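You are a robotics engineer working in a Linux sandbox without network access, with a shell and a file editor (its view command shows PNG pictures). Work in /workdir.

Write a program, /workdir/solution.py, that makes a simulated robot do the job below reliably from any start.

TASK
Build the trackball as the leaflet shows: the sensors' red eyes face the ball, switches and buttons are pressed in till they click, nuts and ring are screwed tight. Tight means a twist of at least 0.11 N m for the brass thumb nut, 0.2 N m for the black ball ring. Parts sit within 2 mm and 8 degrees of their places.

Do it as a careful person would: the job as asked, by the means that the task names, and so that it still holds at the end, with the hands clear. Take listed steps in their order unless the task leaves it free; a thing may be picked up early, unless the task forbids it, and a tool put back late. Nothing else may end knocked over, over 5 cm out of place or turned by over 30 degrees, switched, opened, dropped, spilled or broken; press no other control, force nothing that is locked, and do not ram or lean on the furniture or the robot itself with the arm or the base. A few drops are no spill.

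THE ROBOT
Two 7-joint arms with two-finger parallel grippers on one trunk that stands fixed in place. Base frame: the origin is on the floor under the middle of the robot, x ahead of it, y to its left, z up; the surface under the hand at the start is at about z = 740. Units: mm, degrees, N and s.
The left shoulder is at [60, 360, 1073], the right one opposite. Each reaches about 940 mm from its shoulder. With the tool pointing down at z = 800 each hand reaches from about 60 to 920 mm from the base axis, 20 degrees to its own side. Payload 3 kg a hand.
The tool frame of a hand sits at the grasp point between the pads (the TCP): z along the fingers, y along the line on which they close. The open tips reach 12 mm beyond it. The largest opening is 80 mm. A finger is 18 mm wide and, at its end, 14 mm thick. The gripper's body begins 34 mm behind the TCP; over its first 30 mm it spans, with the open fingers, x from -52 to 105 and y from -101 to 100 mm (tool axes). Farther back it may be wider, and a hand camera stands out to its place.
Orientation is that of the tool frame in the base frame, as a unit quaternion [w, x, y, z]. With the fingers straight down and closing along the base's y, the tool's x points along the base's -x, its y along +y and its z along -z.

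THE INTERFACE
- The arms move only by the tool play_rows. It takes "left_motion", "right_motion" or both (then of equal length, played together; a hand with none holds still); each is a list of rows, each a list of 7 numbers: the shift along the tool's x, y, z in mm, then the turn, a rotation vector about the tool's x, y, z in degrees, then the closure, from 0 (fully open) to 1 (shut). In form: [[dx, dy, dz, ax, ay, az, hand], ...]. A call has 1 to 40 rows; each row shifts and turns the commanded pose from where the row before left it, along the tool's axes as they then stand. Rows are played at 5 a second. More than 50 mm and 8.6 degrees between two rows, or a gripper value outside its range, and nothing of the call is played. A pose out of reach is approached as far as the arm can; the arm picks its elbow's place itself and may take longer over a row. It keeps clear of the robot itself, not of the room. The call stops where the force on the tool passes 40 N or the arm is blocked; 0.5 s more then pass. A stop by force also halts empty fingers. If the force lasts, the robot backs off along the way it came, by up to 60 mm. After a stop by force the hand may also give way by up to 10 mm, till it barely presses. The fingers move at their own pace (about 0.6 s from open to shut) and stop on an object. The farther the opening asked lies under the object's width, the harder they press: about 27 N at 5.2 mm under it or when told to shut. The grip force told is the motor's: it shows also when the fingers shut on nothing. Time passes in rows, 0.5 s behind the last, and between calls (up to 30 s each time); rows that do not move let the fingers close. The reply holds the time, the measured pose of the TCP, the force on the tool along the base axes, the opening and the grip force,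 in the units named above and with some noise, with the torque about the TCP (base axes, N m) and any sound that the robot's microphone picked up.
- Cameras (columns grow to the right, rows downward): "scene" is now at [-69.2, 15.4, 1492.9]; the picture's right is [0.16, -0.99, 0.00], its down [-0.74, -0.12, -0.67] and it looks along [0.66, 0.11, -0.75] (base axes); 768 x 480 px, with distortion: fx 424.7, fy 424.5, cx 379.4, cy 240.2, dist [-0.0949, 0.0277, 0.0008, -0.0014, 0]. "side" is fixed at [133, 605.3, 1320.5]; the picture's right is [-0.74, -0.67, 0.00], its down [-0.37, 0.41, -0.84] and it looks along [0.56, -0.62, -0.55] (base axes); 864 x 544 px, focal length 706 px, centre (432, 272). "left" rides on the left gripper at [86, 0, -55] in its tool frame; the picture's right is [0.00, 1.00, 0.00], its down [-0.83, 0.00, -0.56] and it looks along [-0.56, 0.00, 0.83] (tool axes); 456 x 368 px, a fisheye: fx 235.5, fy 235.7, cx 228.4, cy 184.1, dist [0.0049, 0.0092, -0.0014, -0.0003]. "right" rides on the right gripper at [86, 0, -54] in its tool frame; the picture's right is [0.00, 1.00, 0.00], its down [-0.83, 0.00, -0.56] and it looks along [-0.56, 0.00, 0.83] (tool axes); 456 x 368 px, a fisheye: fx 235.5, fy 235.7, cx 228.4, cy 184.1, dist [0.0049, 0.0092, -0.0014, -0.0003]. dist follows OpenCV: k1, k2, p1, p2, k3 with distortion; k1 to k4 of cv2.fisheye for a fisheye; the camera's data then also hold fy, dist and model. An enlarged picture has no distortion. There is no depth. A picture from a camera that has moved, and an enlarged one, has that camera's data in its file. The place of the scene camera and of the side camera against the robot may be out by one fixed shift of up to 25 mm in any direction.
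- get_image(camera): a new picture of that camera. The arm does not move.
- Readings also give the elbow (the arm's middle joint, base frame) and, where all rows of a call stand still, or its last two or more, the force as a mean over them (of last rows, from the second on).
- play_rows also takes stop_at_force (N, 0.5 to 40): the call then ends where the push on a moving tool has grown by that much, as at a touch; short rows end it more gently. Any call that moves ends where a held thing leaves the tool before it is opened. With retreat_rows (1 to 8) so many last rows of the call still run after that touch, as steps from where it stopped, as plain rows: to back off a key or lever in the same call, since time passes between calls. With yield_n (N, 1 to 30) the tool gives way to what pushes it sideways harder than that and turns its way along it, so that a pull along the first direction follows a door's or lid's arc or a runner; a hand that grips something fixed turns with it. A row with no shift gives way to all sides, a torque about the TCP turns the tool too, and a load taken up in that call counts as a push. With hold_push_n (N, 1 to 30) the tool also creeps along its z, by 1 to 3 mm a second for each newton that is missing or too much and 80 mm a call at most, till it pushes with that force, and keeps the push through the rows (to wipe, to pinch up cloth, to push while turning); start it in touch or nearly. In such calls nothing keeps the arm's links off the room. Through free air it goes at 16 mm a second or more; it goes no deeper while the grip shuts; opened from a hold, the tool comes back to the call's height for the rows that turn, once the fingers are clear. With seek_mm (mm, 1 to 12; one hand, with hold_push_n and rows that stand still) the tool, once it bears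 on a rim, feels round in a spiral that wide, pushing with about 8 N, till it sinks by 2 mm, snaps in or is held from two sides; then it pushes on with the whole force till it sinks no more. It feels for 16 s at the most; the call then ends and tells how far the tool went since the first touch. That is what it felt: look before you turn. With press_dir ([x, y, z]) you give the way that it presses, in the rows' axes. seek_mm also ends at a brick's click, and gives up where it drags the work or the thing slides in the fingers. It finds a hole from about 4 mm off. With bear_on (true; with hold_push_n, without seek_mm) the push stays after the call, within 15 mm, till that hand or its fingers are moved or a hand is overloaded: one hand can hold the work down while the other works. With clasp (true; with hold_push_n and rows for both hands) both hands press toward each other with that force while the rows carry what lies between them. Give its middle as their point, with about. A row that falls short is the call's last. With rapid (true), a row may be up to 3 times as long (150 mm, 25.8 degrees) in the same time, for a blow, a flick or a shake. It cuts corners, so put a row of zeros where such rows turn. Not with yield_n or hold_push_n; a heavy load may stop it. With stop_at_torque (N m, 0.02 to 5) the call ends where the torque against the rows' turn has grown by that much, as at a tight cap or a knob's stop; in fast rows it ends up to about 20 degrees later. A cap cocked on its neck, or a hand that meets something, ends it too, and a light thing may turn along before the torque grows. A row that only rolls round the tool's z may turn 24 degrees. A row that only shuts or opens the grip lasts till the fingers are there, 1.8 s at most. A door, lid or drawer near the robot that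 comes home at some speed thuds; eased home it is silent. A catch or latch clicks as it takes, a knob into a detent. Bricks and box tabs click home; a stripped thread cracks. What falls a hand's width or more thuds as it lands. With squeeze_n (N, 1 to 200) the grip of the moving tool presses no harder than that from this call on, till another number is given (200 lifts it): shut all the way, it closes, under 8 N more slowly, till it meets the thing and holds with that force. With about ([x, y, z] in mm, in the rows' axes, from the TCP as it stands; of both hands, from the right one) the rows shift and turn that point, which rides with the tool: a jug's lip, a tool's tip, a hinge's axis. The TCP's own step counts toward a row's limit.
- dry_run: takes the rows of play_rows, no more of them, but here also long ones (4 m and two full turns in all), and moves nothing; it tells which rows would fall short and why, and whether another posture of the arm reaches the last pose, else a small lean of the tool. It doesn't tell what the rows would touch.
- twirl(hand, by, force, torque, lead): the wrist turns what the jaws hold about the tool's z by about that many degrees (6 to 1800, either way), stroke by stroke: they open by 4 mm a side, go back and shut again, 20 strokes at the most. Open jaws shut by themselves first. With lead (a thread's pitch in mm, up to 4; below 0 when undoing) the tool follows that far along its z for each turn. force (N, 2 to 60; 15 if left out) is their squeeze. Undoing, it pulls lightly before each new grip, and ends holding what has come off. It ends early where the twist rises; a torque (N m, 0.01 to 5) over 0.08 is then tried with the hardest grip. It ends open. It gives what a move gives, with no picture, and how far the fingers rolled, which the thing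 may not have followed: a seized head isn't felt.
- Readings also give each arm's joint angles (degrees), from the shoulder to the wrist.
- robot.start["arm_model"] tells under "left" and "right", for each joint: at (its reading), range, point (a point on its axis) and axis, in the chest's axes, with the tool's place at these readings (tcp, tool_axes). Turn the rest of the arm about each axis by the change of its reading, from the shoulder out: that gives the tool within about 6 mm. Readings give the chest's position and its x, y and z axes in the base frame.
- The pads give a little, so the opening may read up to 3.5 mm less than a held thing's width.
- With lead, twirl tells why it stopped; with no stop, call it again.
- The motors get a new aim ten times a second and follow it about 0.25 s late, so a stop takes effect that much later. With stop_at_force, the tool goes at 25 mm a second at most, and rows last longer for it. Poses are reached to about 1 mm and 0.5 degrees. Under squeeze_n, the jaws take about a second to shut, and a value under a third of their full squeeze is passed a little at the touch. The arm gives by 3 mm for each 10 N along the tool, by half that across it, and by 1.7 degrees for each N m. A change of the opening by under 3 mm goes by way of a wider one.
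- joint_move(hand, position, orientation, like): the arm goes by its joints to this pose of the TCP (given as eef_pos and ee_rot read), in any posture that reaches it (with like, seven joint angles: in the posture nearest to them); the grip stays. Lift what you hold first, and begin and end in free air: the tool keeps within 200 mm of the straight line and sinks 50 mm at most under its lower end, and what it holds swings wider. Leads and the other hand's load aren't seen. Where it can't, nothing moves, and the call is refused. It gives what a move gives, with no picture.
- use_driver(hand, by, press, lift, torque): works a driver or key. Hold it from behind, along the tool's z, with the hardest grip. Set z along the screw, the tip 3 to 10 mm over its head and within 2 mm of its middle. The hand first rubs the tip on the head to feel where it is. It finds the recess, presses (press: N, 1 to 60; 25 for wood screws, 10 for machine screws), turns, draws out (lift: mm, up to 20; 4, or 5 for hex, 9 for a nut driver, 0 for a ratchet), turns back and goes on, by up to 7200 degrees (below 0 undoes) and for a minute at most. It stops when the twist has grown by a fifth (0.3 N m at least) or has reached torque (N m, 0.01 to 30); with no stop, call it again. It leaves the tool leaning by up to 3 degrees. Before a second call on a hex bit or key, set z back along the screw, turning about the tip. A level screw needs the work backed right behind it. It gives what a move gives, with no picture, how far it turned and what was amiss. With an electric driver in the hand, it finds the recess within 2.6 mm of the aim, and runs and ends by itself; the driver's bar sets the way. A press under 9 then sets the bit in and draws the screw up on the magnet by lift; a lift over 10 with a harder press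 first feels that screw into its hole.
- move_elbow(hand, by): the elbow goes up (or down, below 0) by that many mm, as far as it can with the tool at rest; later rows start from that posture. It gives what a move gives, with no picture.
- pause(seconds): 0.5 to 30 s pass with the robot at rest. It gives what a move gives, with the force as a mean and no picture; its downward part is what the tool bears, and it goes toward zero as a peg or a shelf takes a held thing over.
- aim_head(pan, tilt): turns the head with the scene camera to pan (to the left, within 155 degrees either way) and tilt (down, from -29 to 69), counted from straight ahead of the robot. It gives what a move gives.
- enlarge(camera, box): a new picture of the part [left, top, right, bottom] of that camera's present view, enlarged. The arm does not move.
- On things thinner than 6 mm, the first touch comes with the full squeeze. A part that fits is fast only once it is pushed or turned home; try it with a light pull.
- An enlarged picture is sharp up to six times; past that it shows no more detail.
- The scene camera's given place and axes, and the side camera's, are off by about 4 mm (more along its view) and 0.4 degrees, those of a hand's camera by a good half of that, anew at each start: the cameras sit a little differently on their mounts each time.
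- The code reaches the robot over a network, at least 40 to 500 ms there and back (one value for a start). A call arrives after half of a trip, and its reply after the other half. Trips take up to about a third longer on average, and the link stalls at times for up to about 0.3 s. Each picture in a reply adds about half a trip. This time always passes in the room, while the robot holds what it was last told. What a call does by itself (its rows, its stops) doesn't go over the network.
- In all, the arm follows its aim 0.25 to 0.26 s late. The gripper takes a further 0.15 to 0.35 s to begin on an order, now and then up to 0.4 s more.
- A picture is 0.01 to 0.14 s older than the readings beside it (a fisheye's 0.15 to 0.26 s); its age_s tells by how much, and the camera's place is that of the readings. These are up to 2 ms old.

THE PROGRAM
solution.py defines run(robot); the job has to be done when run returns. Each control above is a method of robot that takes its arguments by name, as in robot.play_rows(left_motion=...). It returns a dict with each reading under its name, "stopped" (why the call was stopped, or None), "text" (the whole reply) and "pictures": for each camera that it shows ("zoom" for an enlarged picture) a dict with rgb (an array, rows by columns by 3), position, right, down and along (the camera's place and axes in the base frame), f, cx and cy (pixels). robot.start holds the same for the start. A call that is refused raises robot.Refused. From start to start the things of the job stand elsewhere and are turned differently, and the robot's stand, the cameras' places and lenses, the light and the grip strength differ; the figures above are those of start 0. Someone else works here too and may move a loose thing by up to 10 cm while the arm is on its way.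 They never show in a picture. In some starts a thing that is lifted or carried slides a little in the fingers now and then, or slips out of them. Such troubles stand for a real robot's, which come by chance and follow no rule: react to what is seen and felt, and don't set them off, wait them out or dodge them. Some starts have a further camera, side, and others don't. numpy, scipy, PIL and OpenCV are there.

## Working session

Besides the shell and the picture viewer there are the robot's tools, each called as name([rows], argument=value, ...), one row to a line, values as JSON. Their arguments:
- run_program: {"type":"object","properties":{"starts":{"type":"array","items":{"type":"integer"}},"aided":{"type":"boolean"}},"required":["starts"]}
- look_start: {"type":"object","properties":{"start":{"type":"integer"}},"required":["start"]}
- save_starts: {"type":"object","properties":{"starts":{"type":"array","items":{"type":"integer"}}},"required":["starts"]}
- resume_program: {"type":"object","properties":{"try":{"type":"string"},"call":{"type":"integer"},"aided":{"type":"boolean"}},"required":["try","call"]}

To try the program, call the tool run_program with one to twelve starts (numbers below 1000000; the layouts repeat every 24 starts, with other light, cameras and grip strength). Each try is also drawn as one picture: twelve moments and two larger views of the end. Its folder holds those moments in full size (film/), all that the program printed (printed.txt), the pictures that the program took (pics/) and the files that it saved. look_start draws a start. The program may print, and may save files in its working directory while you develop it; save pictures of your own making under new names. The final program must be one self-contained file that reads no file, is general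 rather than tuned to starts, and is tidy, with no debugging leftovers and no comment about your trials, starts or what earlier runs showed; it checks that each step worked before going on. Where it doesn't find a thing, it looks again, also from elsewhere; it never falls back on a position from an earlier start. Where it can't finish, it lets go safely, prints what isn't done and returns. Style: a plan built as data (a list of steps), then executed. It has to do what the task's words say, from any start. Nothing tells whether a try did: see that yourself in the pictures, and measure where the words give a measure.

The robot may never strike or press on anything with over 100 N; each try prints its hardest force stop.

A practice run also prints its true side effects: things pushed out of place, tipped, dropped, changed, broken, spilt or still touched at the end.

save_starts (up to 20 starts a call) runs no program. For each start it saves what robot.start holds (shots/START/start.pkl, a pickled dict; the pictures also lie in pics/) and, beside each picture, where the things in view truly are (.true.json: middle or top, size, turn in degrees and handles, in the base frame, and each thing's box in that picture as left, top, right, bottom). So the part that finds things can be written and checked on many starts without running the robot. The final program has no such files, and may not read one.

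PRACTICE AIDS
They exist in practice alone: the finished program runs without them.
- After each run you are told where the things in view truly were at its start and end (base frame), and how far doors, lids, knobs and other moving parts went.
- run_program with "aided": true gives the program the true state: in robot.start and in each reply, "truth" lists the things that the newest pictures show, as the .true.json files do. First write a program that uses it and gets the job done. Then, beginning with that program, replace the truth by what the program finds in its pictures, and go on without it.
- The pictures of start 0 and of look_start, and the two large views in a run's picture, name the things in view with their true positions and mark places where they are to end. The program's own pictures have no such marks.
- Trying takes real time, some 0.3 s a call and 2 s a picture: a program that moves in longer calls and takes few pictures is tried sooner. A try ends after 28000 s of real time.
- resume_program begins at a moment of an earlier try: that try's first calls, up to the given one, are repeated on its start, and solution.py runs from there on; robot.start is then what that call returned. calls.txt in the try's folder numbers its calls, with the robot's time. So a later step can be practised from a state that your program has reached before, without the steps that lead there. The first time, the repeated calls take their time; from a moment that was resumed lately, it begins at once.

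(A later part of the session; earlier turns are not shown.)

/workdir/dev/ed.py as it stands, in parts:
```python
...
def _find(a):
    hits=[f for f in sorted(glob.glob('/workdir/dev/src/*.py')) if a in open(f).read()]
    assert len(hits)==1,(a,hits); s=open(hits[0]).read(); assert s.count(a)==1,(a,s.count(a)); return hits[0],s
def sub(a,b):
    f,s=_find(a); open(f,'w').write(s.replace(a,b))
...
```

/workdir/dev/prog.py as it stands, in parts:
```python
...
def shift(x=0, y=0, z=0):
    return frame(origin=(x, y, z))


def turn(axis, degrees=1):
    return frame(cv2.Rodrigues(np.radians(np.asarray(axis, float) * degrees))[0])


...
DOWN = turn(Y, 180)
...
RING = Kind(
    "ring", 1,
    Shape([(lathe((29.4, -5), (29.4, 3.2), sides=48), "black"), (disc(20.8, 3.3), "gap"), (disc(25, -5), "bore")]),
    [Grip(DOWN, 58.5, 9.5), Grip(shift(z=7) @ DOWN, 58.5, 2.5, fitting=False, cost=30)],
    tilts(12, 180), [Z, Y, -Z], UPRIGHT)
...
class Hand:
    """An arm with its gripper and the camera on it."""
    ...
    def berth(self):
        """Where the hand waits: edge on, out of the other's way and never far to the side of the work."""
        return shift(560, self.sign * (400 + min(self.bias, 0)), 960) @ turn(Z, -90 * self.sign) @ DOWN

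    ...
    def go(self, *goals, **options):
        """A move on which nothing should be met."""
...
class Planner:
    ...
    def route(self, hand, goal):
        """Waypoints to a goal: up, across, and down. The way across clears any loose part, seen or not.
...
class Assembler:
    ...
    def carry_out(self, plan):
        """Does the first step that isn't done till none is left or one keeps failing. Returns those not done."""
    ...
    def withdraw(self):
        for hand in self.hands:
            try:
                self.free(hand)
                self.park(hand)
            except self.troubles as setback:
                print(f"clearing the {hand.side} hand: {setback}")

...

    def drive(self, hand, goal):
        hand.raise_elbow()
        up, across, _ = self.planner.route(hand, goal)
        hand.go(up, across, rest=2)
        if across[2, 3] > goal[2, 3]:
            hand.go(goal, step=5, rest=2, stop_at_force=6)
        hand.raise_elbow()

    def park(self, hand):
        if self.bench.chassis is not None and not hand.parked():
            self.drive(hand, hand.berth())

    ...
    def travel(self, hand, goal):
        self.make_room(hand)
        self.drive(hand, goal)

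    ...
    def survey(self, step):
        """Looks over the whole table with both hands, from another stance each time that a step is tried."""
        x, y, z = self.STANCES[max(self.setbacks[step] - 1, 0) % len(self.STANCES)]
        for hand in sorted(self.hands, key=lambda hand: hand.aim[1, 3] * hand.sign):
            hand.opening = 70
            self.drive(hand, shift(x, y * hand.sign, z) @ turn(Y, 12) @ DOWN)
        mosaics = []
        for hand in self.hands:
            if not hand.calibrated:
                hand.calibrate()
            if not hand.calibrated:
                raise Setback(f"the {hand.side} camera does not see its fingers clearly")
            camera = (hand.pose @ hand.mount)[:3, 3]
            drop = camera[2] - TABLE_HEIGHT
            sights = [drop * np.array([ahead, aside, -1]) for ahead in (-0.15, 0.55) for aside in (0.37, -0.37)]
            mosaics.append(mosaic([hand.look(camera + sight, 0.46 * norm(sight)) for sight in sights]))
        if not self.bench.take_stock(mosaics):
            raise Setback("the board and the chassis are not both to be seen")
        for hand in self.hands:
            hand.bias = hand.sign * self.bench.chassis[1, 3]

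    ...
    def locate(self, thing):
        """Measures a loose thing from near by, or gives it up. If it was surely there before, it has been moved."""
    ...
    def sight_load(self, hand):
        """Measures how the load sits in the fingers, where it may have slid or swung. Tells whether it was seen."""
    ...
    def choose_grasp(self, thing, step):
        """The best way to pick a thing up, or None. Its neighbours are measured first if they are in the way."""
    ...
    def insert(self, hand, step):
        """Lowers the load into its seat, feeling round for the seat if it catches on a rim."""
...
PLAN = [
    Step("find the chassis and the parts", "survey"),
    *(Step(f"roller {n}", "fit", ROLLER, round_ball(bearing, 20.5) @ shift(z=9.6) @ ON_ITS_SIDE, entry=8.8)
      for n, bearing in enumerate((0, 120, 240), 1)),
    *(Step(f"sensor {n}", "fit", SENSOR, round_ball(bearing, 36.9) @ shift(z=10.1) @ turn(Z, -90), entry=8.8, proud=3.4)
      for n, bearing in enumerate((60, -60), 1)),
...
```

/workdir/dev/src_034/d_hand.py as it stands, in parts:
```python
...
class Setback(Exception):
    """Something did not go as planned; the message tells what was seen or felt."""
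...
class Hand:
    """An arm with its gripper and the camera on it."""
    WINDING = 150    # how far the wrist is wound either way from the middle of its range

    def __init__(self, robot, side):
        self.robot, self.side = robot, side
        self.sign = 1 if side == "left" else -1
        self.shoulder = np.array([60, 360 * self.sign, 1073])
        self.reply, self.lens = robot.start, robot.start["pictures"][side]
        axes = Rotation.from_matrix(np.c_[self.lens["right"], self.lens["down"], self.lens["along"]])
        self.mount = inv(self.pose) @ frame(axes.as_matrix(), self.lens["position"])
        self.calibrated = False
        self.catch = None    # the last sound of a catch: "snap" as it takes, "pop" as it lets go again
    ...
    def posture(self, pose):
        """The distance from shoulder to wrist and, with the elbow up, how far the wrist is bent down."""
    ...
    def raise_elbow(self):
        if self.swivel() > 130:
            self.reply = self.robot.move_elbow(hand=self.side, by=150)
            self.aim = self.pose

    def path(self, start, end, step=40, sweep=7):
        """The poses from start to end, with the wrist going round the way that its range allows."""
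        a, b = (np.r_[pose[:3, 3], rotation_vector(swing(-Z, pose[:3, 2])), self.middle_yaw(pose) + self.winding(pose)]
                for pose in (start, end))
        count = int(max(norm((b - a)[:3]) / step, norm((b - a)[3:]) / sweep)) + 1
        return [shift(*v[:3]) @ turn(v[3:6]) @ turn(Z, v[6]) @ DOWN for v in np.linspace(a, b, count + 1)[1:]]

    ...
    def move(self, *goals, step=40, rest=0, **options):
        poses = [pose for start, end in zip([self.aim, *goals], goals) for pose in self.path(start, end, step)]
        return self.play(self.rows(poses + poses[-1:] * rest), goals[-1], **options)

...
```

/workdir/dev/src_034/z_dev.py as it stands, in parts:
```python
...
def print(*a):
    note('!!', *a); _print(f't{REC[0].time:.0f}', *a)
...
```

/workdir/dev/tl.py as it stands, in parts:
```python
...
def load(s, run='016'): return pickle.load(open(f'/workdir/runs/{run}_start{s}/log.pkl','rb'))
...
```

View /workdir/runs/035_start40/film.png

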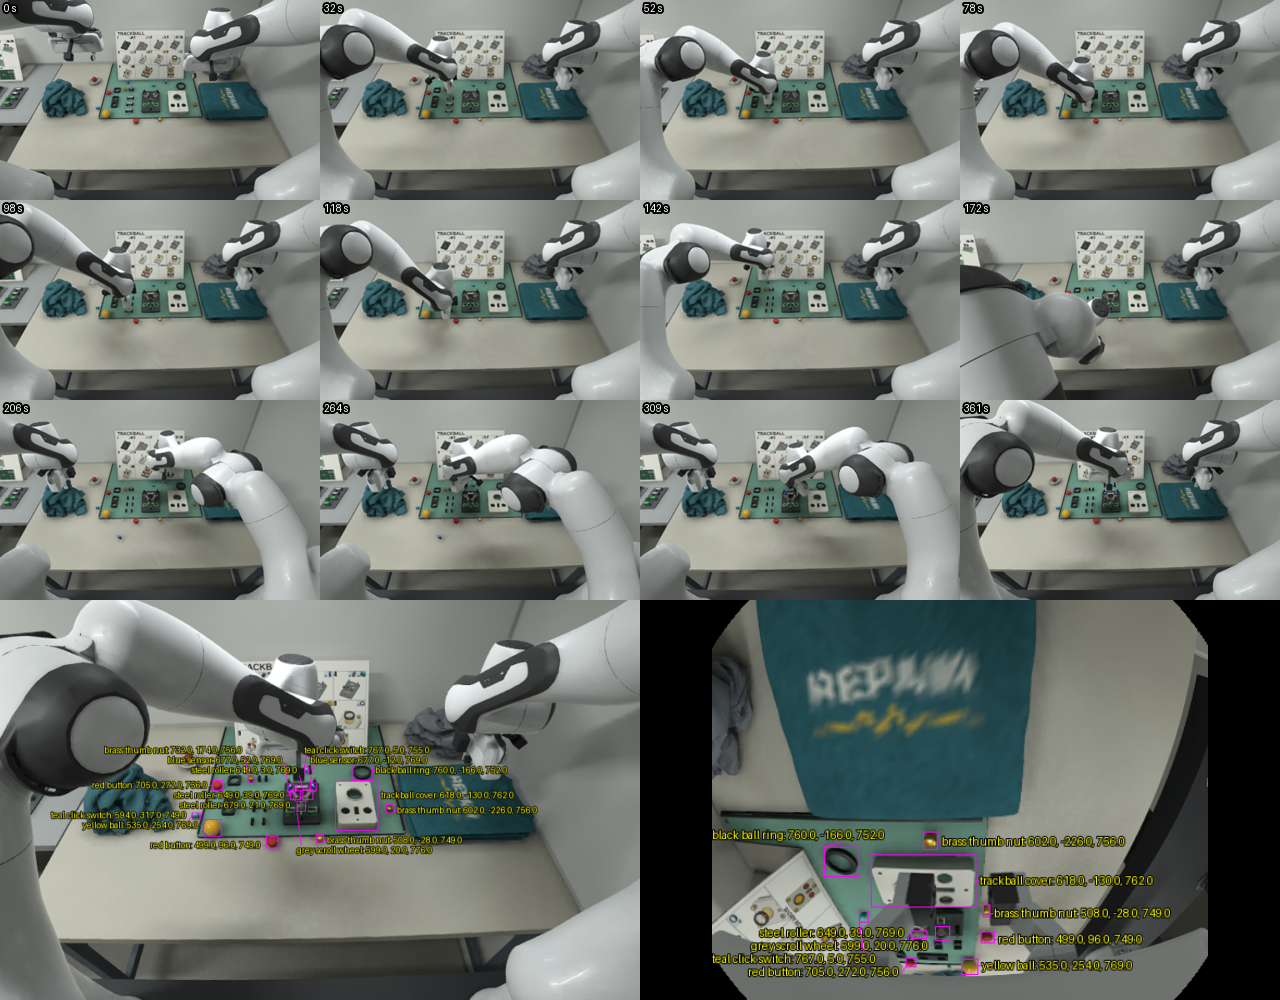

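```bash
cd /workdir; python3 - <<'EOF'
import sys; sys.path.insert(0,'/workdir/dev')
from ed import *
sub('''    WINDING = 150    # how far the wrist is wound either way from the middle of its range
''','''    WINDING = 150                            # how far the wrist is wound either way from the middle of its range
    AT_EASE = [0, 10, 0, 110, 0, 60, 0]      # joint angles with the elbow up
''')
sub('''    def path(self, start, end, step=40, sweep=7):
''','''    def twisted(self):
        """Whether the shoulder or the wrist has turned over, so that its joints run into their limits."""
        return max(np.abs(self.reply[f"{self.side}_joint angles"][:5:2])) > 120

    def untwist(self, way):
        """Follows a way into free air as well as it can, and goes to its end by the joints, in the usual posture."""
        stop = self.move(*way)
        if stop:
            raise Setback(f"the {self.side} hand was stopped: {stop}")
        *vector, w = Rotation.from_matrix(way[-1][:3, :3]).as_quat().tolist()
        self.reply = self.robot.joint_move(hand=self.side, position=way[-1][:3, 3].tolist(), orientation=[w, *vector],
                                           like=self.AT_EASE)
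        self.aim = self.pose

    def path(self, start, end, step=40, sweep=7):
''')
sub('''    def drive(self, hand, goal):
        hand.raise_elbow()
''','''    def stance(self, hand, number=0):
        """A pose high above the table, from which the camera overlooks that hand's side."""
        x, y, z = self.STANCES[number % len(self.STANCES)]
        return shift(x, y * hand.sign, z) @ turn(Y, 12) @ DOWN

    def drive(self, hand, goal):
        if hand.twisted():
            hand.untwist(self.planner.route(hand, self.stance(hand)))
        hand.raise_elbow()
''')
sub('''        x, y, z = self.STANCES[max(self.setbacks[step] - 1, 0) % len(self.STANCES)]
''','')
sub('''            self.drive(hand, shift(x, y * hand.sign, z) @ turn(Y, 12) @ DOWN)
''','''            self.drive(hand, self.stance(hand, max(self.setbacks[step] - 1, 0)))
''')
EOF
sed -i 's/^    WINDING = 150  *#/    WINDING = 150                          #/; s/^    AT_EASE = \[0, 10, 0, 110, 0, 60, 0\]  *#/    AT_EASE = [0, 10, 0, 110, 0, 60, 0]    #/' dev/src/d_hand.py
sh dev/mkp.sh; awk 'length>120' dev/prog.py | wc -l; diff dev/prog_034.py dev/prog.py; sed -n 60,200p dev/src/z_dev.py; cat dev/mkd.sh; python3 - <<'EOF'
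import glob,json
print(sorted(glob.glob('/workdir/runs/034_start40/pics/*'))[:10])
print(open(sorted(glob.glob('/workdir/runs/034_start40/pics/*left.json'))[0]).read())
EOF
```

```text
0
675c675,676
<     WINDING = 150    # how far the wrist is wound either way from the middle of its range
---
>     WINDING = 150                          # how far the wrist is wound either way from the middle of its range
>     AT_EASE = [0, 10, 0, 110, 0, 60, 0]    # joint angles with the elbow up
748a750,763
>     def twisted(self):
>         """Whether the shoulder or the wrist has turned over, so that its joints run into their limits."""
>         return max(np.abs(self.reply[f"{self.side}_joint angles"][:5:2])) > 120
> 
>     def untwist(self, way):
>         """Follows a way into free air as well as it can, and goes to its end by the joints, in the usual posture."""
>         stop = self.move(*way)
>         if stop:
>             raise Setback(f"the {self.side} hand was stopped: {stop}")
>         *vector, w = Rotation.from_matrix(way[-1][:3, :3]).as_quat().tolist()
>         self.reply = self.robot.joint_move(hand=self.side, position=way[-1][:3, 3].tolist(), orientation=[w, *vector],
>                                            like=self.AT_EASE)
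>         self.aim = self.pose
> 
1448a1464,1468
>     def stance(self, hand, number=0):
>         """A pose high above the table, from which the camera overlooks that hand's side."""
>         x, y, z = self.STANCES[number % len(self.STANCES)]
>         return shift(x, y * hand.sign, z) @ turn(Y, 12) @ DOWN
> 
1449a1470,1471
>         if hand.twisted():
>             hand.untwist(self.planner.route(hand, self.stance(hand)))
1476d1497
<         x, y, z = self.STANCES[max(self.setbacks[step] - 1, 0) % len(self.STANCES)]
1479c1500
<             self.drive(hand, shift(x, y * hand.sign, z) @ turn(Y, 12) @ DOWN)
---
>             self.drive(hand, self.stance(hand, max(self.setbacks[step] - 1, 0)))
_print = print
def print(*a):
    note('!!', *a); _print(f't{REC[0].time:.0f}', *a)
_run = run
def run(robot):
    REC[0] = Recorder(robot)
    try: _run(REC[0])
    except Exception:
        note(traceback.format_exc()); _print(traceback.format_exc()[-900:])
    finally:
        if not ECHO[0]:
            open('trace.txt', 'w').write('\n'.join(TRACE) + '\n'); pickle.dump((REC[0].log, FITS), open('log.pkl', 'wb'))
#!/bin/bash
# dev build: program + hook -> solution.py
bash /workdir/dev/mkp.sh; cat /workdir/dev/prog.py /workdir/dev/src/z_dev.py > /workdir/solution.py; cd /workdir; python3 -c "import solution"
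['/workdir/runs/034_start40/pics/000_left.json', '/workdir/runs/034_start40/pics/000_left.png', '/workdir/runs/034_start40/pics/000_right.json', '/workdir/runs/034_start40/pics/000_right.png', '/workdir/runs/034_start40/pics/000_scene.json', '/workdir/runs/034_start40/pics/000_scene.png', '/workdir/runs/034_start40/pics/000_side.json', '/workdir/runs/034_start40/pics/000_side.png', '/workdir/runs/034_start40/pics/005_zoom.json', '/workdir/runs/034_start40/pics/005_zoom.png']
{"position": [484.8, 294.4, 1145.4], "right": [-0.0012, 1.0, 0.0007], "down": [0.8276, 0.0005, 0.5613], "along": [0.5613, 0.0013, -0.8276], "f": 235.5, "cx": 228.4, "cy": 184.1, "fy": 235.7, "dist": [0.0049, 0.0092, -0.0014, -0.0003], "model": "fisheye", "age_s": 0.243}
```

```bash
cd /workdir; cp dev/prog.py dev/prog_036.py; cat dev/prog.py > solution.py; cat >> solution.py <<'EOF'


def run(robot):
    np.set_printoptions(precision=0, suppress=True, linewidth=200)
    start = dict(robot.pause(seconds=0.5))
    start["pictures"] = {s: robot.get_image(camera=s)["pictures"][s] for s in ("left", "right")}
    class Proxy:
        Refused = robot.Refused
        def __getattr__(self, name):
            return getattr(robot, name)
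    proxy = Proxy(); proxy.start = start
    J = lambda h: np.array(h.reply[h.side + "_joint angles"])
    old = Hand.untwist
    def untwist(h, way):
        before, t = J(h), h.reply["time"]; old(h, way)
        print("untwist", h.side, before, "->", J(h), h.pose[:3, 3], "w", h.width, "load", bool(h.load), h.reply["stopped"], "%.1f s" % (h.reply["time"] - t))
    Hand.untwist = untwist
    a = Assembler(proxy)
    for step in PLAN[1:7]:
        a.done.add(step); a.bench.seated[step] = step.seat
    pick = Assembler.pick
    def flipping(self, thing, grasp):
        seen, h = pick(self, thing, grasp), grasp.hand
        for hand in self.hands:
            if hand is h or hand.side == "right":
                pose = self.stance(hand) if hand is h else hand.berth()
                self.drive(hand, pose)
                *v, w = Rotation.from_matrix(pose[:3, :3]).as_quat().tolist()
                try:
                    hand.reply = robot.joint_move(hand=hand.side, position=pose[:3, 3].tolist(), orientation=[w, *v], like=[150, -15, -140, 105, 0, 60, 0])
                    hand.aim = hand.pose; print("flipped", hand.side, J(hand))
                except robot.Refused as e:
                    print("flip refused", e)
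        return seen
    Assembler.pick = flipping
    print([s.name for s in a.carry_out(PLAN[:9])])
    for hand in a.hands:
        a.drive(hand, hand.berth()); print("end", hand.side, J(hand))
EOF
```

```text
(no output)
```

resume_program(try="034_start40", call=219)

```text
start 40: the program ran to its end; ended at 615 s after 138 calls; force stops 0; side effects: pressed on wallx- with the arm or base; picture: runs/036_start40/film.png
truly, at the start (base frame, mm): steel roller middle [568.0, 138.0, 759.0], turned -90.0 degrees; steel roller middle [616.0, 138.0, 759.0], turned -90.0 degrees; steel roller middle [664.0, 138.0, 759.0], turned -90.0 degrees; blue sensor middle [799.0, 166.0, 757.0], turned 33.0 degrees; blue sensor middle [795.0, -74.0, 757.0], turned 170.0 degrees; grey scroll wheel middle [732.0, 138.0, 763.0], turned -90.0 degrees; trackball cover middle [618.0, -130.0, 762.0], turned -90.0 degrees; yellow ball middle [535.0, 254.0, 769.0], turned -82.0 degrees; teal click switch middle [594.0, 317.0, 749.0], turned -88.0 degrees; teal click switch middle [767.0, 5.0, 755.0], turned 55.0 degrees; brass thumb nut middle [732.0, 174.0, 756.0], turned 10.0 degrees; brass thumb nut middle [602.0, -226.0, 756.0], turned 178.0 degrees; brass thumb nut middle [508.0, -28.0, 749.0], turned 155.0 degrees; black ball ring middle [760.0, -166.0, 752.0], turned -90.0 degrees; red button middle [705.0, 272.0, 756.0], turned -179.0 degrees; red button middle [499.0, 96.0, 749.0], turned 97.0 degrees
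truly, at the end (base frame, mm): steel roller middle [649.0, 3.0, 769.0], turned 150.0 degrees; steel roller middle [649.0, 38.0, 769.0], turned -150.0 degrees; steel roller middle [679.0, 21.0, 769.0], turned -90.0 degrees; blue sensor middle [677.0, -12.0, 769.0], turned -151.0 degrees; blue sensor middle [677.0, 52.0, 769.0], turned -30.0 degrees; grey scroll wheel middle [599.0, 20.0, 776.0], turned -91.0 degrees; trackball cover middle [618.0, -130.0, 762.0], turned -90.0 degrees; yellow ball middle [535.0, 254.0, 769.0], turned -82.0 degrees; teal click switch middle [599.0, -10.0, 768.0], turned -91.0 degrees; teal click switch middle [599.0, 50.0, 768.0], turned 90.0 degrees; brass thumb nut middle [732.0, 174.0, 756.0], turned 10.0 degrees; brass thumb nut middle [602.0, -226.0, 756.0], turned 178.0 degrees; brass thumb nut middle [508.0, -28.0, 749.0], turned 155.0 degrees; black ball ring middle [760.0, -166.0, 752.0], turned -90.0 degrees; red button middle [705.0, 272.0, 756.0], turned -179.0 degrees; red button middle [499.0, 96.0, 749.0], turned 97.0 degrees
untwist left [ 161.  -60. -120.  101.  -62.   59.   67.] -> [ 8. 14.  4. 93.  2. 84. 12.] [ 640.  230. 1100.] w 69.7 load False None 7.9 s
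flip refused it found no way there; nothing moved
flipped right [ 52. -37. -50. 132. -39.  67. -61.]
flip refused it found no way there; nothing moved
flipped right [ 55. -37. -50. 132. -35.  66. -71.]
switch 2: the switch is no longer where it was
flip refused it found no way there; nothing moved
flipped right [ 55. -37. -50. 133. -35.  66. -71.]
[]
end left [-21.   1.  16. 135.  -1.  43. -94.]
end right [ 22.   1. -24. 135.   1.  44. -93.]
```

```bash
cd /workdir; cp dev/prog_036.py solution.py
```

```text
(no output)
```

View /workdir/runs/036_start40/film.png

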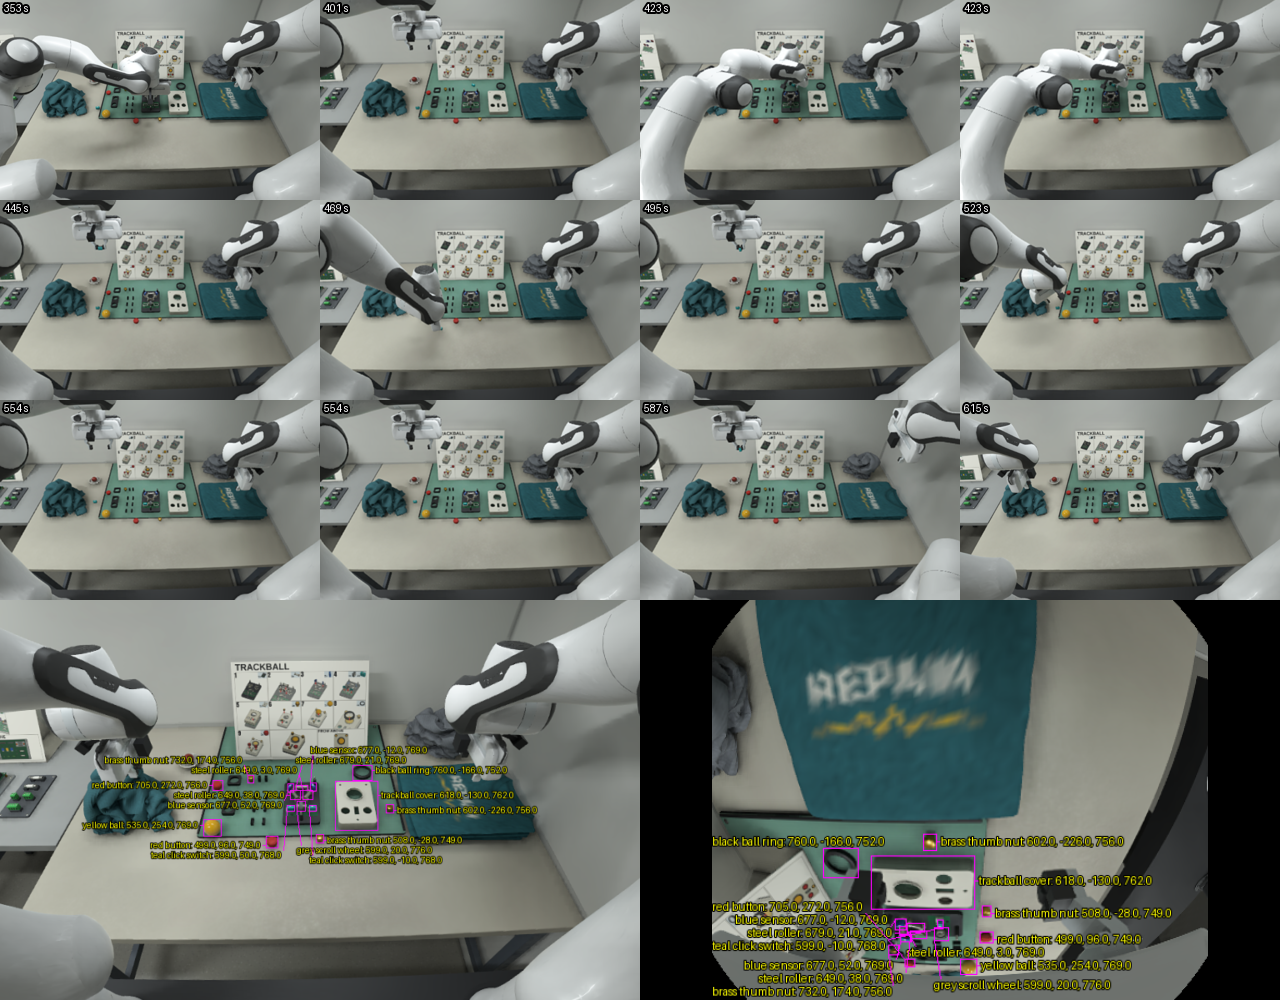

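```bash
cd /workdir; ls runs/036_start40 runs/036_start40/film; grep -n "joint_move\|move_elbow" runs/036_start40/calls.txt | tail -30 | tr '\n' ';'; cp runs/036_start40/solution.py /tmp/t036.py; sed 's/^    Assembler.pick = flipping$//' /tmp/t036.py > solution.py; tail -5 solution.py
```

```text
runs/036_start40:
calls.txt
film
film.png
pics
printed.txt
solution.py

runs/036_start40/film:
00_353s.png
01_401s.png
02_423s.png
03_423s.png
04_445s.png
05_469s.png
06_495s.png
07_523s.png
08_554s.png
09_554s.png
10_587s.png
11_615s.png
115:115 178.6 s move_elbow;119:119 184.7 s move_elbow;196:196 325.0 s move_elbow;200:200 332.0 s move_elbow;204:204 337.8 s move_elbow;211:211 345.7 s move_elbow;213:213 348.9 s move_elbow;224:224 362.0 s joint_move;257:257 437.4 s joint_move;258:258 443.1 s move_elbow;282:282 490.5 s joint_move;283:283 492.3 s move_elbow;335:335 587.2 s joint_move;336:336 588.9 s move_elbow;        return seen

    print([s.name for s in a.carry_out(PLAN[:9])])
    for hand in a.hands:
        a.drive(hand, hand.berth()); print("end", hand.side, J(hand))
```

resume_program(try="034_start40", call=219)

```text
start 40: the program ran to its end; ended at 573 s after 123 calls; force stops 0; side effects: none; picture: runs/037_start40/film.png
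truly, at the start (base frame, mm): steel roller middle [568.0, 138.0, 759.0], turned -90.0 degrees; steel roller middle [616.0, 138.0, 759.0], turned -90.0 degrees; steel roller middle [664.0, 138.0, 759.0], turned -90.0 degrees; blue sensor middle [799.0, 166.0, 757.0], turned 33.0 degrees; blue sensor middle [795.0, -74.0, 757.0], turned 170.0 degrees; grey scroll wheel middle [732.0, 138.0, 763.0], turned -90.0 degrees; trackball cover middle [618.0, -130.0, 762.0], turned -90.0 degrees; yellow ball middle [535.0, 254.0, 769.0], turned -82.0 degrees; teal click switch middle [594.0, 317.0, 749.0], turned -88.0 degrees; teal click switch middle [767.0, 5.0, 755.0], turned 55.0 degrees; brass thumb nut middle [732.0, 174.0, 756.0], turned 10.0 degrees; brass thumb nut middle [602.0, -226.0, 756.0], turned 178.0 degrees; brass thumb nut middle [508.0, -28.0, 749.0], turned 155.0 degrees; black ball ring middle [760.0, -166.0, 752.0], turned -90.0 degrees; red button middle [705.0, 272.0, 756.0], turned -179.0 degrees; red button middle [499.0, 96.0, 749.0], turned 97.0 degrees
truly, at the end (base frame, mm): steel roller middle [648.0, 3.0, 769.0], turned 150.0 degrees; steel roller middle [648.0, 39.0, 769.0], turned -150.0 degrees; steel roller middle [678.0, 21.0, 769.0], turned -90.0 degrees; blue sensor middle [677.0, -12.0, 769.0], turned -151.0 degrees; blue sensor middle [677.0, 52.0, 769.0], turned -30.0 degrees; grey scroll wheel middle [598.0, 21.0, 776.0], turned -91.0 degrees; trackball cover middle [618.0, -130.0, 762.0], turned -90.0 degrees; yellow ball middle [535.0, 254.0, 769.0], turned -82.0 degrees; teal click switch middle [598.0, -9.0, 768.0], turned -90.0 degrees; teal click switch middle [598.0, 51.0, 768.0], turned -91.0 degrees; brass thumb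 nut middle [732.0, 174.0, 756.0], turned 10.0 degrees; brass thumb nut middle [602.0, -226.0, 756.0], turned 178.0 degrees; brass thumb nut middle [508.0, -28.0, 749.0], turned 155.0 degrees; black ball ring middle [760.0, -166.0, 752.0], turned -90.0 degrees; red button middle [705.0, 272.0, 756.0], turned -179.0 degrees; red button middle [499.0, 96.0, 749.0], turned 97.0 degrees
untwist left [ 161.  -60. -120.  101.  -62.   59.   67.] -> [ 8. 14.  4. 93.  2. 84. 12.] [ 640.  230. 1100.] w 69.7 load False None 7.9 s
switch 2: the switch is no longer where it was
[]
end left [-18.   1.  13. 135.  -0.  44. -94.]
end right [  3.   1.  -6. 135.   0.  44. -92.]
```

```bash
cd /workdir; cp dev/prog_036.py solution.py
```

```text
(no output)
```

```bash
cd /workdir; head -3 runs/034_start42/calls.txt; cat dev/prog.py > solution.py; cat >> solution.py <<'EOF'


def run(robot):
    np.set_printoptions(precision=0, suppress=True, linewidth=200)
    start = dict(robot.pause(seconds=0.5))
    start["pictures"] = {s: robot.get_image(camera=s)["pictures"][s] for s in ("left", "right")}
    class Proxy:
        Refused = robot.Refused
        def __getattr__(self, name):
            if name == "joint_move":
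                def call(**k):
                    h = next(h for h in a.hands if h.side == k["hand"])
                    print("   joint move from", J(h), h.pose[:3, 3], "elbow", np.array(h.reply[h.side + "_elbow"]))
                    return robot.joint_move(**k)
                return call
            return getattr(robot, name)
    proxy = Proxy(); proxy.start = start
    J = lambda h: np.array(h.reply[h.side + "_joint angles"])
    old = Hand.untwist
    def untwist(h, way):
        before, t = J(h), h.reply["time"]; old(h, way)
        print("untwist", h.side, before, "->", J(h), h.pose[:3, 3], "w", h.width, "load", bool(h.load), h.reply["stopped"], "%.1f s" % (h.reply["time"] - t))
    Hand.untwist = untwist
    a = Assembler(proxy)
    a.survey(PLAN[0])
    def flip(hand):
        pose = shift(601, 20 * hand.sign, 909) @ DOWN
        a.travel(hand, pose)
        *v, w = Rotation.from_matrix(pose[:3, :3]).as_quat().tolist()
        try:
            hand.reply = robot.joint_move(hand=hand.side, position=pose[:3, 3].tolist(), orientation=[w, *v], like=[162, -45, -121, 104, -44, 58, 58])
            hand.aim = hand.pose; print("flipped", hand.side, J(hand), hand.reply["stopped"])
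        except robot.Refused as e:
            print("flip refused", e)
    def attempt(what):
        try: what()
        except a.troubles as e: print("trouble", e)
    right = a.hands[1]
    flip(right); attempt(lambda: a.park(right))
    flip(right); attempt(lambda: right.go(right.berth())); print("at berth", J(right))
    attempt(lambda: a.travel(right, shift(650, 0, 900) @ DOWN))
    step = next(s for s in PLAN if s.kind is RING)
    a.locate(next(t for t in a.bench.loose if t.kind is RING))
    thing = next(t for t in a.bench.loose if t.kind is RING)
    grasp = a.choose_grasp(thing, step); a.pick(thing, grasp); hand = grasp.hand
    hold = hand.hold.copy(); flip(hand)
    attempt(lambda: a.travel(hand, shift(650, 0, 900) @ DOWN))
    print("seen", a.sight_load(hand), "slid", (hand.hold - hold)[:3, 3] * 10)
    a.withdraw()
EOF
```

```text
1 2.9 s play_rows
2 6.3 s play_rows
3 7.6 s play_rows
```

resume_program(try="034_start42", call=1)

```text
start 42: the program crashed; ended at 39 s after 21 calls; force stops 0; side effects: none; picture: runs/038_start42/film.png
truly, at the start (base frame, mm): steel roller middle [568.0, 238.0, 759.0], turned -90.0 degrees; steel roller middle [616.0, 238.0, 759.0], turned -90.0 degrees; steel roller middle [664.0, 238.0, 759.0], turned -90.0 degrees; blue sensor middle [661.0, 460.0, 750.0], turned 69.0 degrees; blue sensor middle [788.0, 251.0, 757.0], turned -24.0 degrees; grey scroll wheel middle [732.0, 238.0, 763.0], turned -90.0 degrees; trackball cover middle [565.0, -25.0, 762.0], turned 95.0 degrees; yellow ball middle [489.0, 243.0, 762.0], turned -9.0 degrees; teal click switch middle [752.0, 447.0, 749.0], turned -93.0 degrees; teal click switch middle [566.0, 379.0, 755.0], turned -65.0 degrees;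 brass thumb nut middle [765.0, 90.0, 756.0], turned -76.0 degrees; brass thumb nut middle [496.0, 100.0, 749.0], turned 73.0 degrees; brass thumb nut middle [658.0, -130.0, 756.0], turned -25.0 degrees; black ball ring middle [733.0, -32.0, 752.0], turned -18.0 degrees; red button middle [767.0, 191.0, 756.0], turned -44.0 degrees; red button middle [513.0, 410.0, 749.0], turned 11.0 degrees
truly, at the end (base frame, mm): steel roller middle [568.0, 238.0, 759.0], turned -90.0 degrees; steel roller middle [616.0, 238.0, 759.0], turned -90.0 degrees; steel roller middle [664.0, 238.0, 759.0], turned -90.0 degrees; blue sensor middle [661.0, 460.0, 750.0], turned 69.0 degrees; blue sensor middle [788.0, 251.0, 757.0], turned -24.0 degrees; grey scroll wheel middle [732.0, 238.0, 763.0], turned -90.0 degrees; trackball cover middle [565.0, -25.0, 762.0], turned 95.0 degrees; yellow ball middle [489.0, 243.0, 762.0], turned -9.0 degrees; teal click switch middle [752.0, 447.0, 749.0], turned -93.0 degrees; teal click switch middle [566.0, 379.0, 755.0], turned -65.0 degrees; brass thumb nut middle [765.0, 90.0, 756.0], turned -76.0 degrees; brass thumb nut middle [496.0, 100.0, 749.0], turned 73.0 degrees; brass thumb nut middle [658.0, -130.0, 756.0], turned -25.0 degrees; black ball ring middle [733.0, -32.0, 752.0], turned -18.0 degrees; red button middle [767.0, 191.0, 756.0], turned -44.0 degrees; red button middle [513.0, 410.0, 749.0], turned 11.0 degrees
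flipped right [ 161.  -46. -120.  104.  -46.   59.   60.] None
trouble the right hand was stopped: stopped in row 7 (right hand): the arm was blocked (forearm on something outside); the commanded pose is now the measured one
Traceback (most recent call last):
  File "solution.py", line 1924, in run
    flip(right); attempt(lambda: right.go(right.berth())); print("at berth", J(right))
    ~~~~^^^^^^^
  File "solution.py", line 1912, in flip
    a.travel(hand, pose)
    ~~~~~~~~^^^^^^^^^^^^
  File "solution.py", line 1490, in travel
    self.drive(hand, goal)
    ~~~~~~~~~~^^^^^^^^^^^^
  File "solution.py", line 1471, in drive
    hand.untwist(self.planner.route(hand, self.stance(hand)))
    ~~~~~~~~~~~~^^^^^^^^^^^^^^^^^^^^^^^^^^^^^^^^^^^^^^^^^^^^^
  File "solution.py", line 1905, in untwist
    before, t = J(h), h.reply["time"]; old(h, way)
                                       ~~~^^^^^^^^
  File "solution.py", line 758, in untwist
    raise Setback(f"the {self.side} hand was stopped: {stop}")
<run_path>.Setback: the right hand was stopped: stopped in row 3 (right hand): the arm was blocked; the commanded pose is now the measured one
```

```bash
cd /workdir; cp solution.py /tmp/t038.py; cp dev/prog_036.py solution.py
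```

```text
(no output)
```

```bash
cd /workdir; python3 - <<'EOF'
import pickle,glob,numpy as np
np.set_printoptions(precision=0,suppress=True,linewidth=200)
A=[]
for f in sorted(glob.glob('runs/026_start*/log.pkl')+glob.glob('runs/030_start*/log.pkl')+glob.glob('runs/029_start*/log.pkl')):
    L=pickle.load(open(f,'rb'))[0]
    for s in ('left','right'):
        prev=None; seq=[]
        for i,(n,k,r) in enumerate(L):
            if not isinstance(r,dict) or 'left_joint angles' not in r: continue
            if (n=='play_rows' and s+'_motion' in k) or (n=='move_elbow' and k['hand']==s):
                seq.append((i,np.array(r[s+'_joint angles']),np.array(r[s+'_eef_pos']),np.array(r[s+'_elbow'])))
        for j,(i,J,p,e) in enumerate(seq):
            A.append([*J,*p,*e,s=='right'])
            if J[1]<15 and max(abs(J[0]),abs(J[2]))>48:
                nx=seq[j+1] if j+1<len(seq) else seq[j]
                print(f[5:17],s[0],i,J[:3],p,'-> next',nx[1][:3],nx[2],'elbow',nx[3])
A=np.array(A); print(len(A))
for lo,hi in ((-40,-15),(-15,-5),(-5,5),(5,15),(15,25),(25,35),(35,90)):
    m=(A[:,1]>=lo)&(A[:,1]<hi); print(lo,hi,m.sum(),'J1',A[m,0].min(),A[m,0].max(),'J3',A[m,2].min(),A[m,2].max(), 'J1-J3 half',((A[m,0]-A[m,2])/2).min(),((A[m,0]-A[m,2])/2).max())
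R=A[A[:,-1]>0]; print('right elbow most outward',R[:,11].min(), R[R[:,11].argmin()])
EOF
cat runs/038_start42/calls.txt | tail -8
```

```text
026_start20/ l 236 [ 69.  10. -39.] [431. 171. 835.] -> next [ 49.   8. -20.] [432. 171. 835.] elbow [ 161.  289. 1378.]
026_start20/ l 238 [ 49.   8. -20.] [432. 171. 835.] -> next [ 57.  14. -26.] [432. 170. 810.] elbow [ 170.  256. 1361.]
026_start20/ l 241 [ 57.  14. -26.] [432. 170. 810.] -> next [ 54.  18. -22.] [431. 170. 791.] elbow [ 185.  241. 1351.]
029_start88/ r 132 [ 51.  14. -16.] [ 455. -102.  836.] -> next [30. 14.  3.] [ 456. -102.  835.] elbow [ 192. -276. 1361.]
029_start89/ r 373 [-80.   4.  75.] [ 560. -399.  960.] -> next [-79. -27.  90.] [ 541. -170. 1061.] elbow [ 110. -204. 1356.]
029_start89/ r 385 [-79. -27.  90.] [ 541. -170. 1061.] -> next [-81. -12.  97.] [ 541. -171. 1061.] elbow [ 127. -273. 1380.]
029_start89/ r 386 [-81. -12.  97.] [ 541. -171. 1061.] -> next [-141.  -73.  132.] [ 814. -126.  841.] elbow [ 346. -207. 1109.]
029_start89/ r 396 [-141.  -73.  132.] [ 814. -126.  841.] -> next [-133.  -56.  142.] [ 788. -136.  842.] elbow [ 300. -176. 1196.]
029_start89/ r 398 [-133.  -56.  142.] [ 788. -136.  842.] -> next [-133.  -57.  142.] [ 789. -134.  837.] elbow [ 302. -176. 1192.]
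029_start89/ r 399 [-133.  -57.  142.] [ 789. -134.  837.] -> next [-116.  -58.  139.] [663.  61. 841.] elbow [ 241. -114. 1186.]
029_start89/ r 401 [-116.  -58.  139.] [663.  61. 841.] -> next [-109.  -66.  125.] [660.  61. 839.] elbow [ 227.  -92. 1157.]
029_start89/ r 403 [-109.  -66.  125.] [660.  61. 839.] -> next [-105.  -57.  121.] [647. -87. 841.] elbow [ 204. -103. 1212.]
029_start89/ r 405 [-105.  -57.  121.] [647. -87. 841.] -> next [-133.  -38.  156.] [647. -87. 841.] elbow [ 259. -198. 1278.]
029_start89/ r 406 [-133.  -38.  156.] [647. -87. 841.] -> next [-122.  -43.  143.] [651. -85. 840.] elbow [ 243. -163. 1260.]
029_start89/ r 408 [-122.  -43.  143.] [651. -85. 840.] -> next [-115.  -47.  135.] [650. -86. 841.] elbow [ 230. -139. 1245.]
029_start89/ r 410 [-115.  -47.  135.] [650. -86. 841.] -> next [-108.  -44.  143.] [566.  62. 840.] elbow [ 189. -122. 1258.]
029_start89/ r 412 [-108.  -44.  143.] [566.  62. 840.] -> next [-96. -53. 127.] [566.  62. 840.] elbow [ 154.  -84. 1223.]
029_start89/ r 414 [-96. -53. 127.] [566.  62. 840.] -> next [-118.  -40.  155.] [566.  62. 840.] elbow [ 210. -146. 1271.]
029_start89/ r 415 [-118.  -40.  155.] [566.  62. 840.] -> next [-116.  -48.  148.] [612.  62. 840.] elbow [ 221. -127. 1233.]
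029_start89/ r 417 [-116.  -48.  148.] [612.  62. 840.] -> next [-112.  -50.  142.] [613.  61. 841.] elbow [ 215. -117. 1225.]
029_start89/ r 419 [-112.  -50.  142.] [613.  61. 841.] -> next [-102.  -28.  132.] [ 511. -136.  832.] elbow [ 162. -182. 1329.]
029_start89/ r 421 [-102.  -28.  132.] [ 511. -136.  832.] -> next [-87. -41. 117.] [ 513. -137.  832.] elbow [ 123. -123. 1288.]
029_start89/ r 423 [-87. -41. 117.] [ 513. -137.  832.] -> next [-123.  -21.  151.] [ 513. -137.  832.] elbow [ 191. -226. 1343.]
029_start89/ r 424 [-123.  -21.  151.] [ 513. -137.  832.] -> next [-123.  -21.  151.] [ 513. -137.  832.] elbow [ 191. -226. 1343.]
029_start89/ r 426 [-123.  -21.  151.] [ 513. -137.  832.] -> next [-112.  -15.  139.] [ 514. -138.  882.] elbow [ 163. -251. 1363.]
029_start89/ r 427 [-112.  -15.  139.] [ 514. -138.  882.] -> next [-125.   -1.  120.] [ 558. -400.  961.] elbow [ 147. -362. 1388.]
029_start89/ r 428 [-125.   -1.  120.] [ 558. -400.  961.] -> next [-125.   -1.  120.] [ 558. -400.  961.] elbow [ 147. -362. 1388.]
029_start90/ l 219 [ 52.   5. -22.] [404. 170. 834.] -> next [ 66.   6. -35.] [404. 170. 834.] elbow [ 143.  285. 1379.]
029_start90/ l 221 [ 66.   6. -35.] [404. 170. 834.] -> next [ 66.  12. -32.] [405. 168. 809.] elbow [ 153.  253. 1368.]
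029_start90/ l 224 [ 66.  12. -32.] [405. 168. 809.] -> next [ 63.  15. -27.] [404. 169. 796.] elbow [ 163.  240. 1357.]
029_start90/ l 225 [ 63.  15. -27.] [404. 169. 796.] -> next [ 60.  17. -23.] [405. 169. 784.] elbow [ 171.  233. 1354.]
029_start90/ l 230 [ 65.  15. -29.] [405. 169. 799.] -> next [ 32.  40. -10.] [677.  88. 828.] elbow [ 291.  230. 1260.]
029_start91/ r 106 [ 50.  14. -20.] [ 455. -154.  822.] -> next [ 45.  21. -14.] [ 456. -153.  780.] elbow [ 208. -242. 1339.]
029_start92/ l 392 [ 70.  10. -39.] [428. 170. 834.] -> next [ 49.   8. -20.] [430. 169. 833.] elbow [ 162.  290. 1375.]
029_start92/ l 394 [ 49.   8. -20.] [430. 169. 833.] -> next [28. 13. -6.] [430. 172. 813.] elbow [ 198.  295. 1361.]
029_start92/ l 414 [ 64.   9. -34.] [431. 171. 834.] -> next [106.  34. -63.] [430. 169. 814.] elbow [  74.  140. 1314.]
029_start92/ l 436 [ 70.  10. -39.] [430. 169. 834.] -> next [ 49.   8. -20.] [431. 168. 834.] elbow [ 158.  285. 1375.]
029_start92/ l 438 [ 49.   8. -20.] [431. 168. 834.] -> next [27. 13. -5.] [431. 170. 814.] elbow [ 200.  299. 1361.]
029_start92/ l 456 [ 48.   6. -15.] [406. 145. 836.] -> next [ 62.   7. -28.] [405. 145. 838.] elbow [ 143.  284. 1378.]
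029_start92/ l 458 [ 62.   7. -28.] [405. 145. 838.] -> next [ 37.  20. -21.] [408. 148. 816.] elbow [ 221.  276. 1346.]
029_start92/ l 477 [ 74.   8. -39.] [406. 143. 836.] -> next [ 54.   7. -21.] [407. 144. 835.] elbow [ 150.  282. 1378.]
029_start92/ l 479 [ 54.   7. -21.] [407. 144. 835.] -> next [ 51.  12. -16.] [406. 144. 810.] elbow [ 167.  263. 1365.]
029_start92/ l 482 [ 51.  12. -16.] [406. 144. 810.] -> next [ 48.  15. -13.] [405. 144. 792.] elbow [ 177.  253. 1356.]
029_start92/ l 524 [ 49.   8. -20.] [431. 170. 835.] -> next [32.  7. -5.] [430. 170. 835.] elbow [ 168.  299. 1376.]
029_start94/ l 227 [ 51.  10. -12.] [406.  95. 836.] -> next [28. 14.  8.] [404.  94. 810.] elbow [ 190.  274. 1361.]
030_start101 l 835 [48.  8. -8.] [406.  69. 853.] -> next [34.  8.  6.] [407.  68. 854.] elbow [ 162.  281. 1371.]
030_start101 l 872 [54. 15. -7.] [406.  -6. 853.] -> next [ 71.  16. -24.] [406.  -6. 853.] elbow [ 141.  218. 1354.]
030_start101 r 167 [ 51.  13. -19.] [ 456. -128.  835.] -> next [ 58.  18. -24.] [ 458. -128.  810.] elbow [ 180. -234. 1350.]
030_start101 r 671 [ 54.   7. -21.] [ 432. -129.  854.] -> next [ 67.   8. -34.] [ 432. -130.  854.] elbow [ 145. -273. 1376.]
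030_start101 r 673 [ 67.   8. -34.] [ 432. -130.  854.] -> next [ 58.   2. -38.] [ 539. -169. 1062.] elbow [ 143. -321. 1386.]
030_start101 r 675 [ 58.   2. -38.] [ 539. -169. 1062.] -> next [ 66.  11. -35.] [ 434. -165.  831.] elbow [ 155. -266. 1370.]
030_start101 r 686 [ 66.  11. -35.] [ 434. -165.  831.] -> next [ 66.  11. -34.] [ 434. -163.  830.] elbow [ 156. -261. 1370.]
030_start101 r 687 [ 66.  11. -34.] [ 434. -163.  830.] -> next [ 45.   9. -15.] [ 433. -163.  832.] elbow [ 167. -284. 1372.]
030_start101 r 692 [ 54.   9. -24.] [ 434. -163.  832.] -> next [ 54.  10. -24.] [ 434. -163.  830.] elbow [ 162. -275. 1372.]
030_start101 r 693 [ 54.  10. -24.] [ 434. -163.  830.] -> next [111.  32. -68.] [ 432. -162.  831.] elbow [  63. -150. 1322.]
030_start101 r 712 [ 62.  10. -20.] [406. -57. 854.] -> next [49.  9. -8.] [406. -57. 855.] elbow [ 153. -268. 1371.]
030_start101 r 714 [49.  9. -8.] [406. -57. 855.] -> next [ 30.  21. -31.] [ 663. -329. 1041.] elbow [ 237. -311. 1342.]
030_start101 r 735 [ 62.  12. -15.] [377. -45. 830.] -> next [52. 12. -7.] [379. -46. 831.] elbow [ 154. -254. 1365.]
030_start101 r 737 [52. 12. -7.] [379. -46. 831.] -> next [112.  28. -59.] [375. -44. 817.] elbow [  56. -162. 1327.]
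030_start101 r 756 [ 63.  14. -16.] [406.  -7. 856.] -> next [47. 13. -1.] [407.  -6. 856.] elbow [ 163. -250. 1361.]
030_start103 l 286 [-52.   2.  47.] [561. 403. 960.] -> next [-28.  20.  47.] [ 639.  228. 1098.] elbow [ 231.  382. 1350.]
030_start104 r 270 [ 61.   6. -28.] [ 407. -153.  836.] -> next [41. 11. -8.] [ 407. -150.  810.] elbow [ 173. -276. 1367.]
030_start97/ l 185 [ 49.  13. -17.] [456. 122. 835.] -> next [41. 17. -9.] [455. 119. 810.] elbow [ 197.  258. 1351.]
030_start98/ r 380 [ 54.   8. -29.] [ 523. -143.  920.] -> next [ 54.   8. -29.] [ 524. -143.  923.] elbow [ 160. -290. 1376.]
030_start98/ r 381 [ 54.   8. -29.] [ 524. -143.  923.] -> next [ 43.   7. -18.] [ 526. -142.  924.] elbow [ 164. -300. 1378.]
19610
-40 -15 6 J1 -132.6 -78.9 J3 89.6 155.8 J1-J3 half -144.2 -84.25
-15 -5 4 J1 -112.0 21.1 J3 10.1 139.3 J1-J3 half -125.65 5.500000000000001
-5 5 550 J1 -124.6 58.0 J3 -40.0 120.0 J1-J3 half -122.3 48.0
5 15 492 J1 -13.9 74.3 J3 -39.1 33.8 J1-J3 half -17.55 56.65
15 25 1232 J1 -30.0 80.6 J3 -52.0 47.5 J1-J3 half -37.25 63.099999999999994
25 35 2856 J1 -57.5 114.1 J3 -67.7 61.4 J1-J3 half -55.75 89.2
35 90 14457 J1 -64.1 126.5 J3 -66.7 66.8 J1-J3 half -60.05 96.6
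right elbow most outward -469.2 [ -33.   57.   49.  100.   13.   39.   60.  702. -158.  829.  341. -469. 1196.    1.]
15 13.1 s enlarge
16 13.3 s enlarge
17 13.6 s enlarge
18 28.6 s play_rows
19 31.6 s play_rows
20 36.1 s joint_move
21 38.2 s play_rows
22 39.4 s play_rows
```

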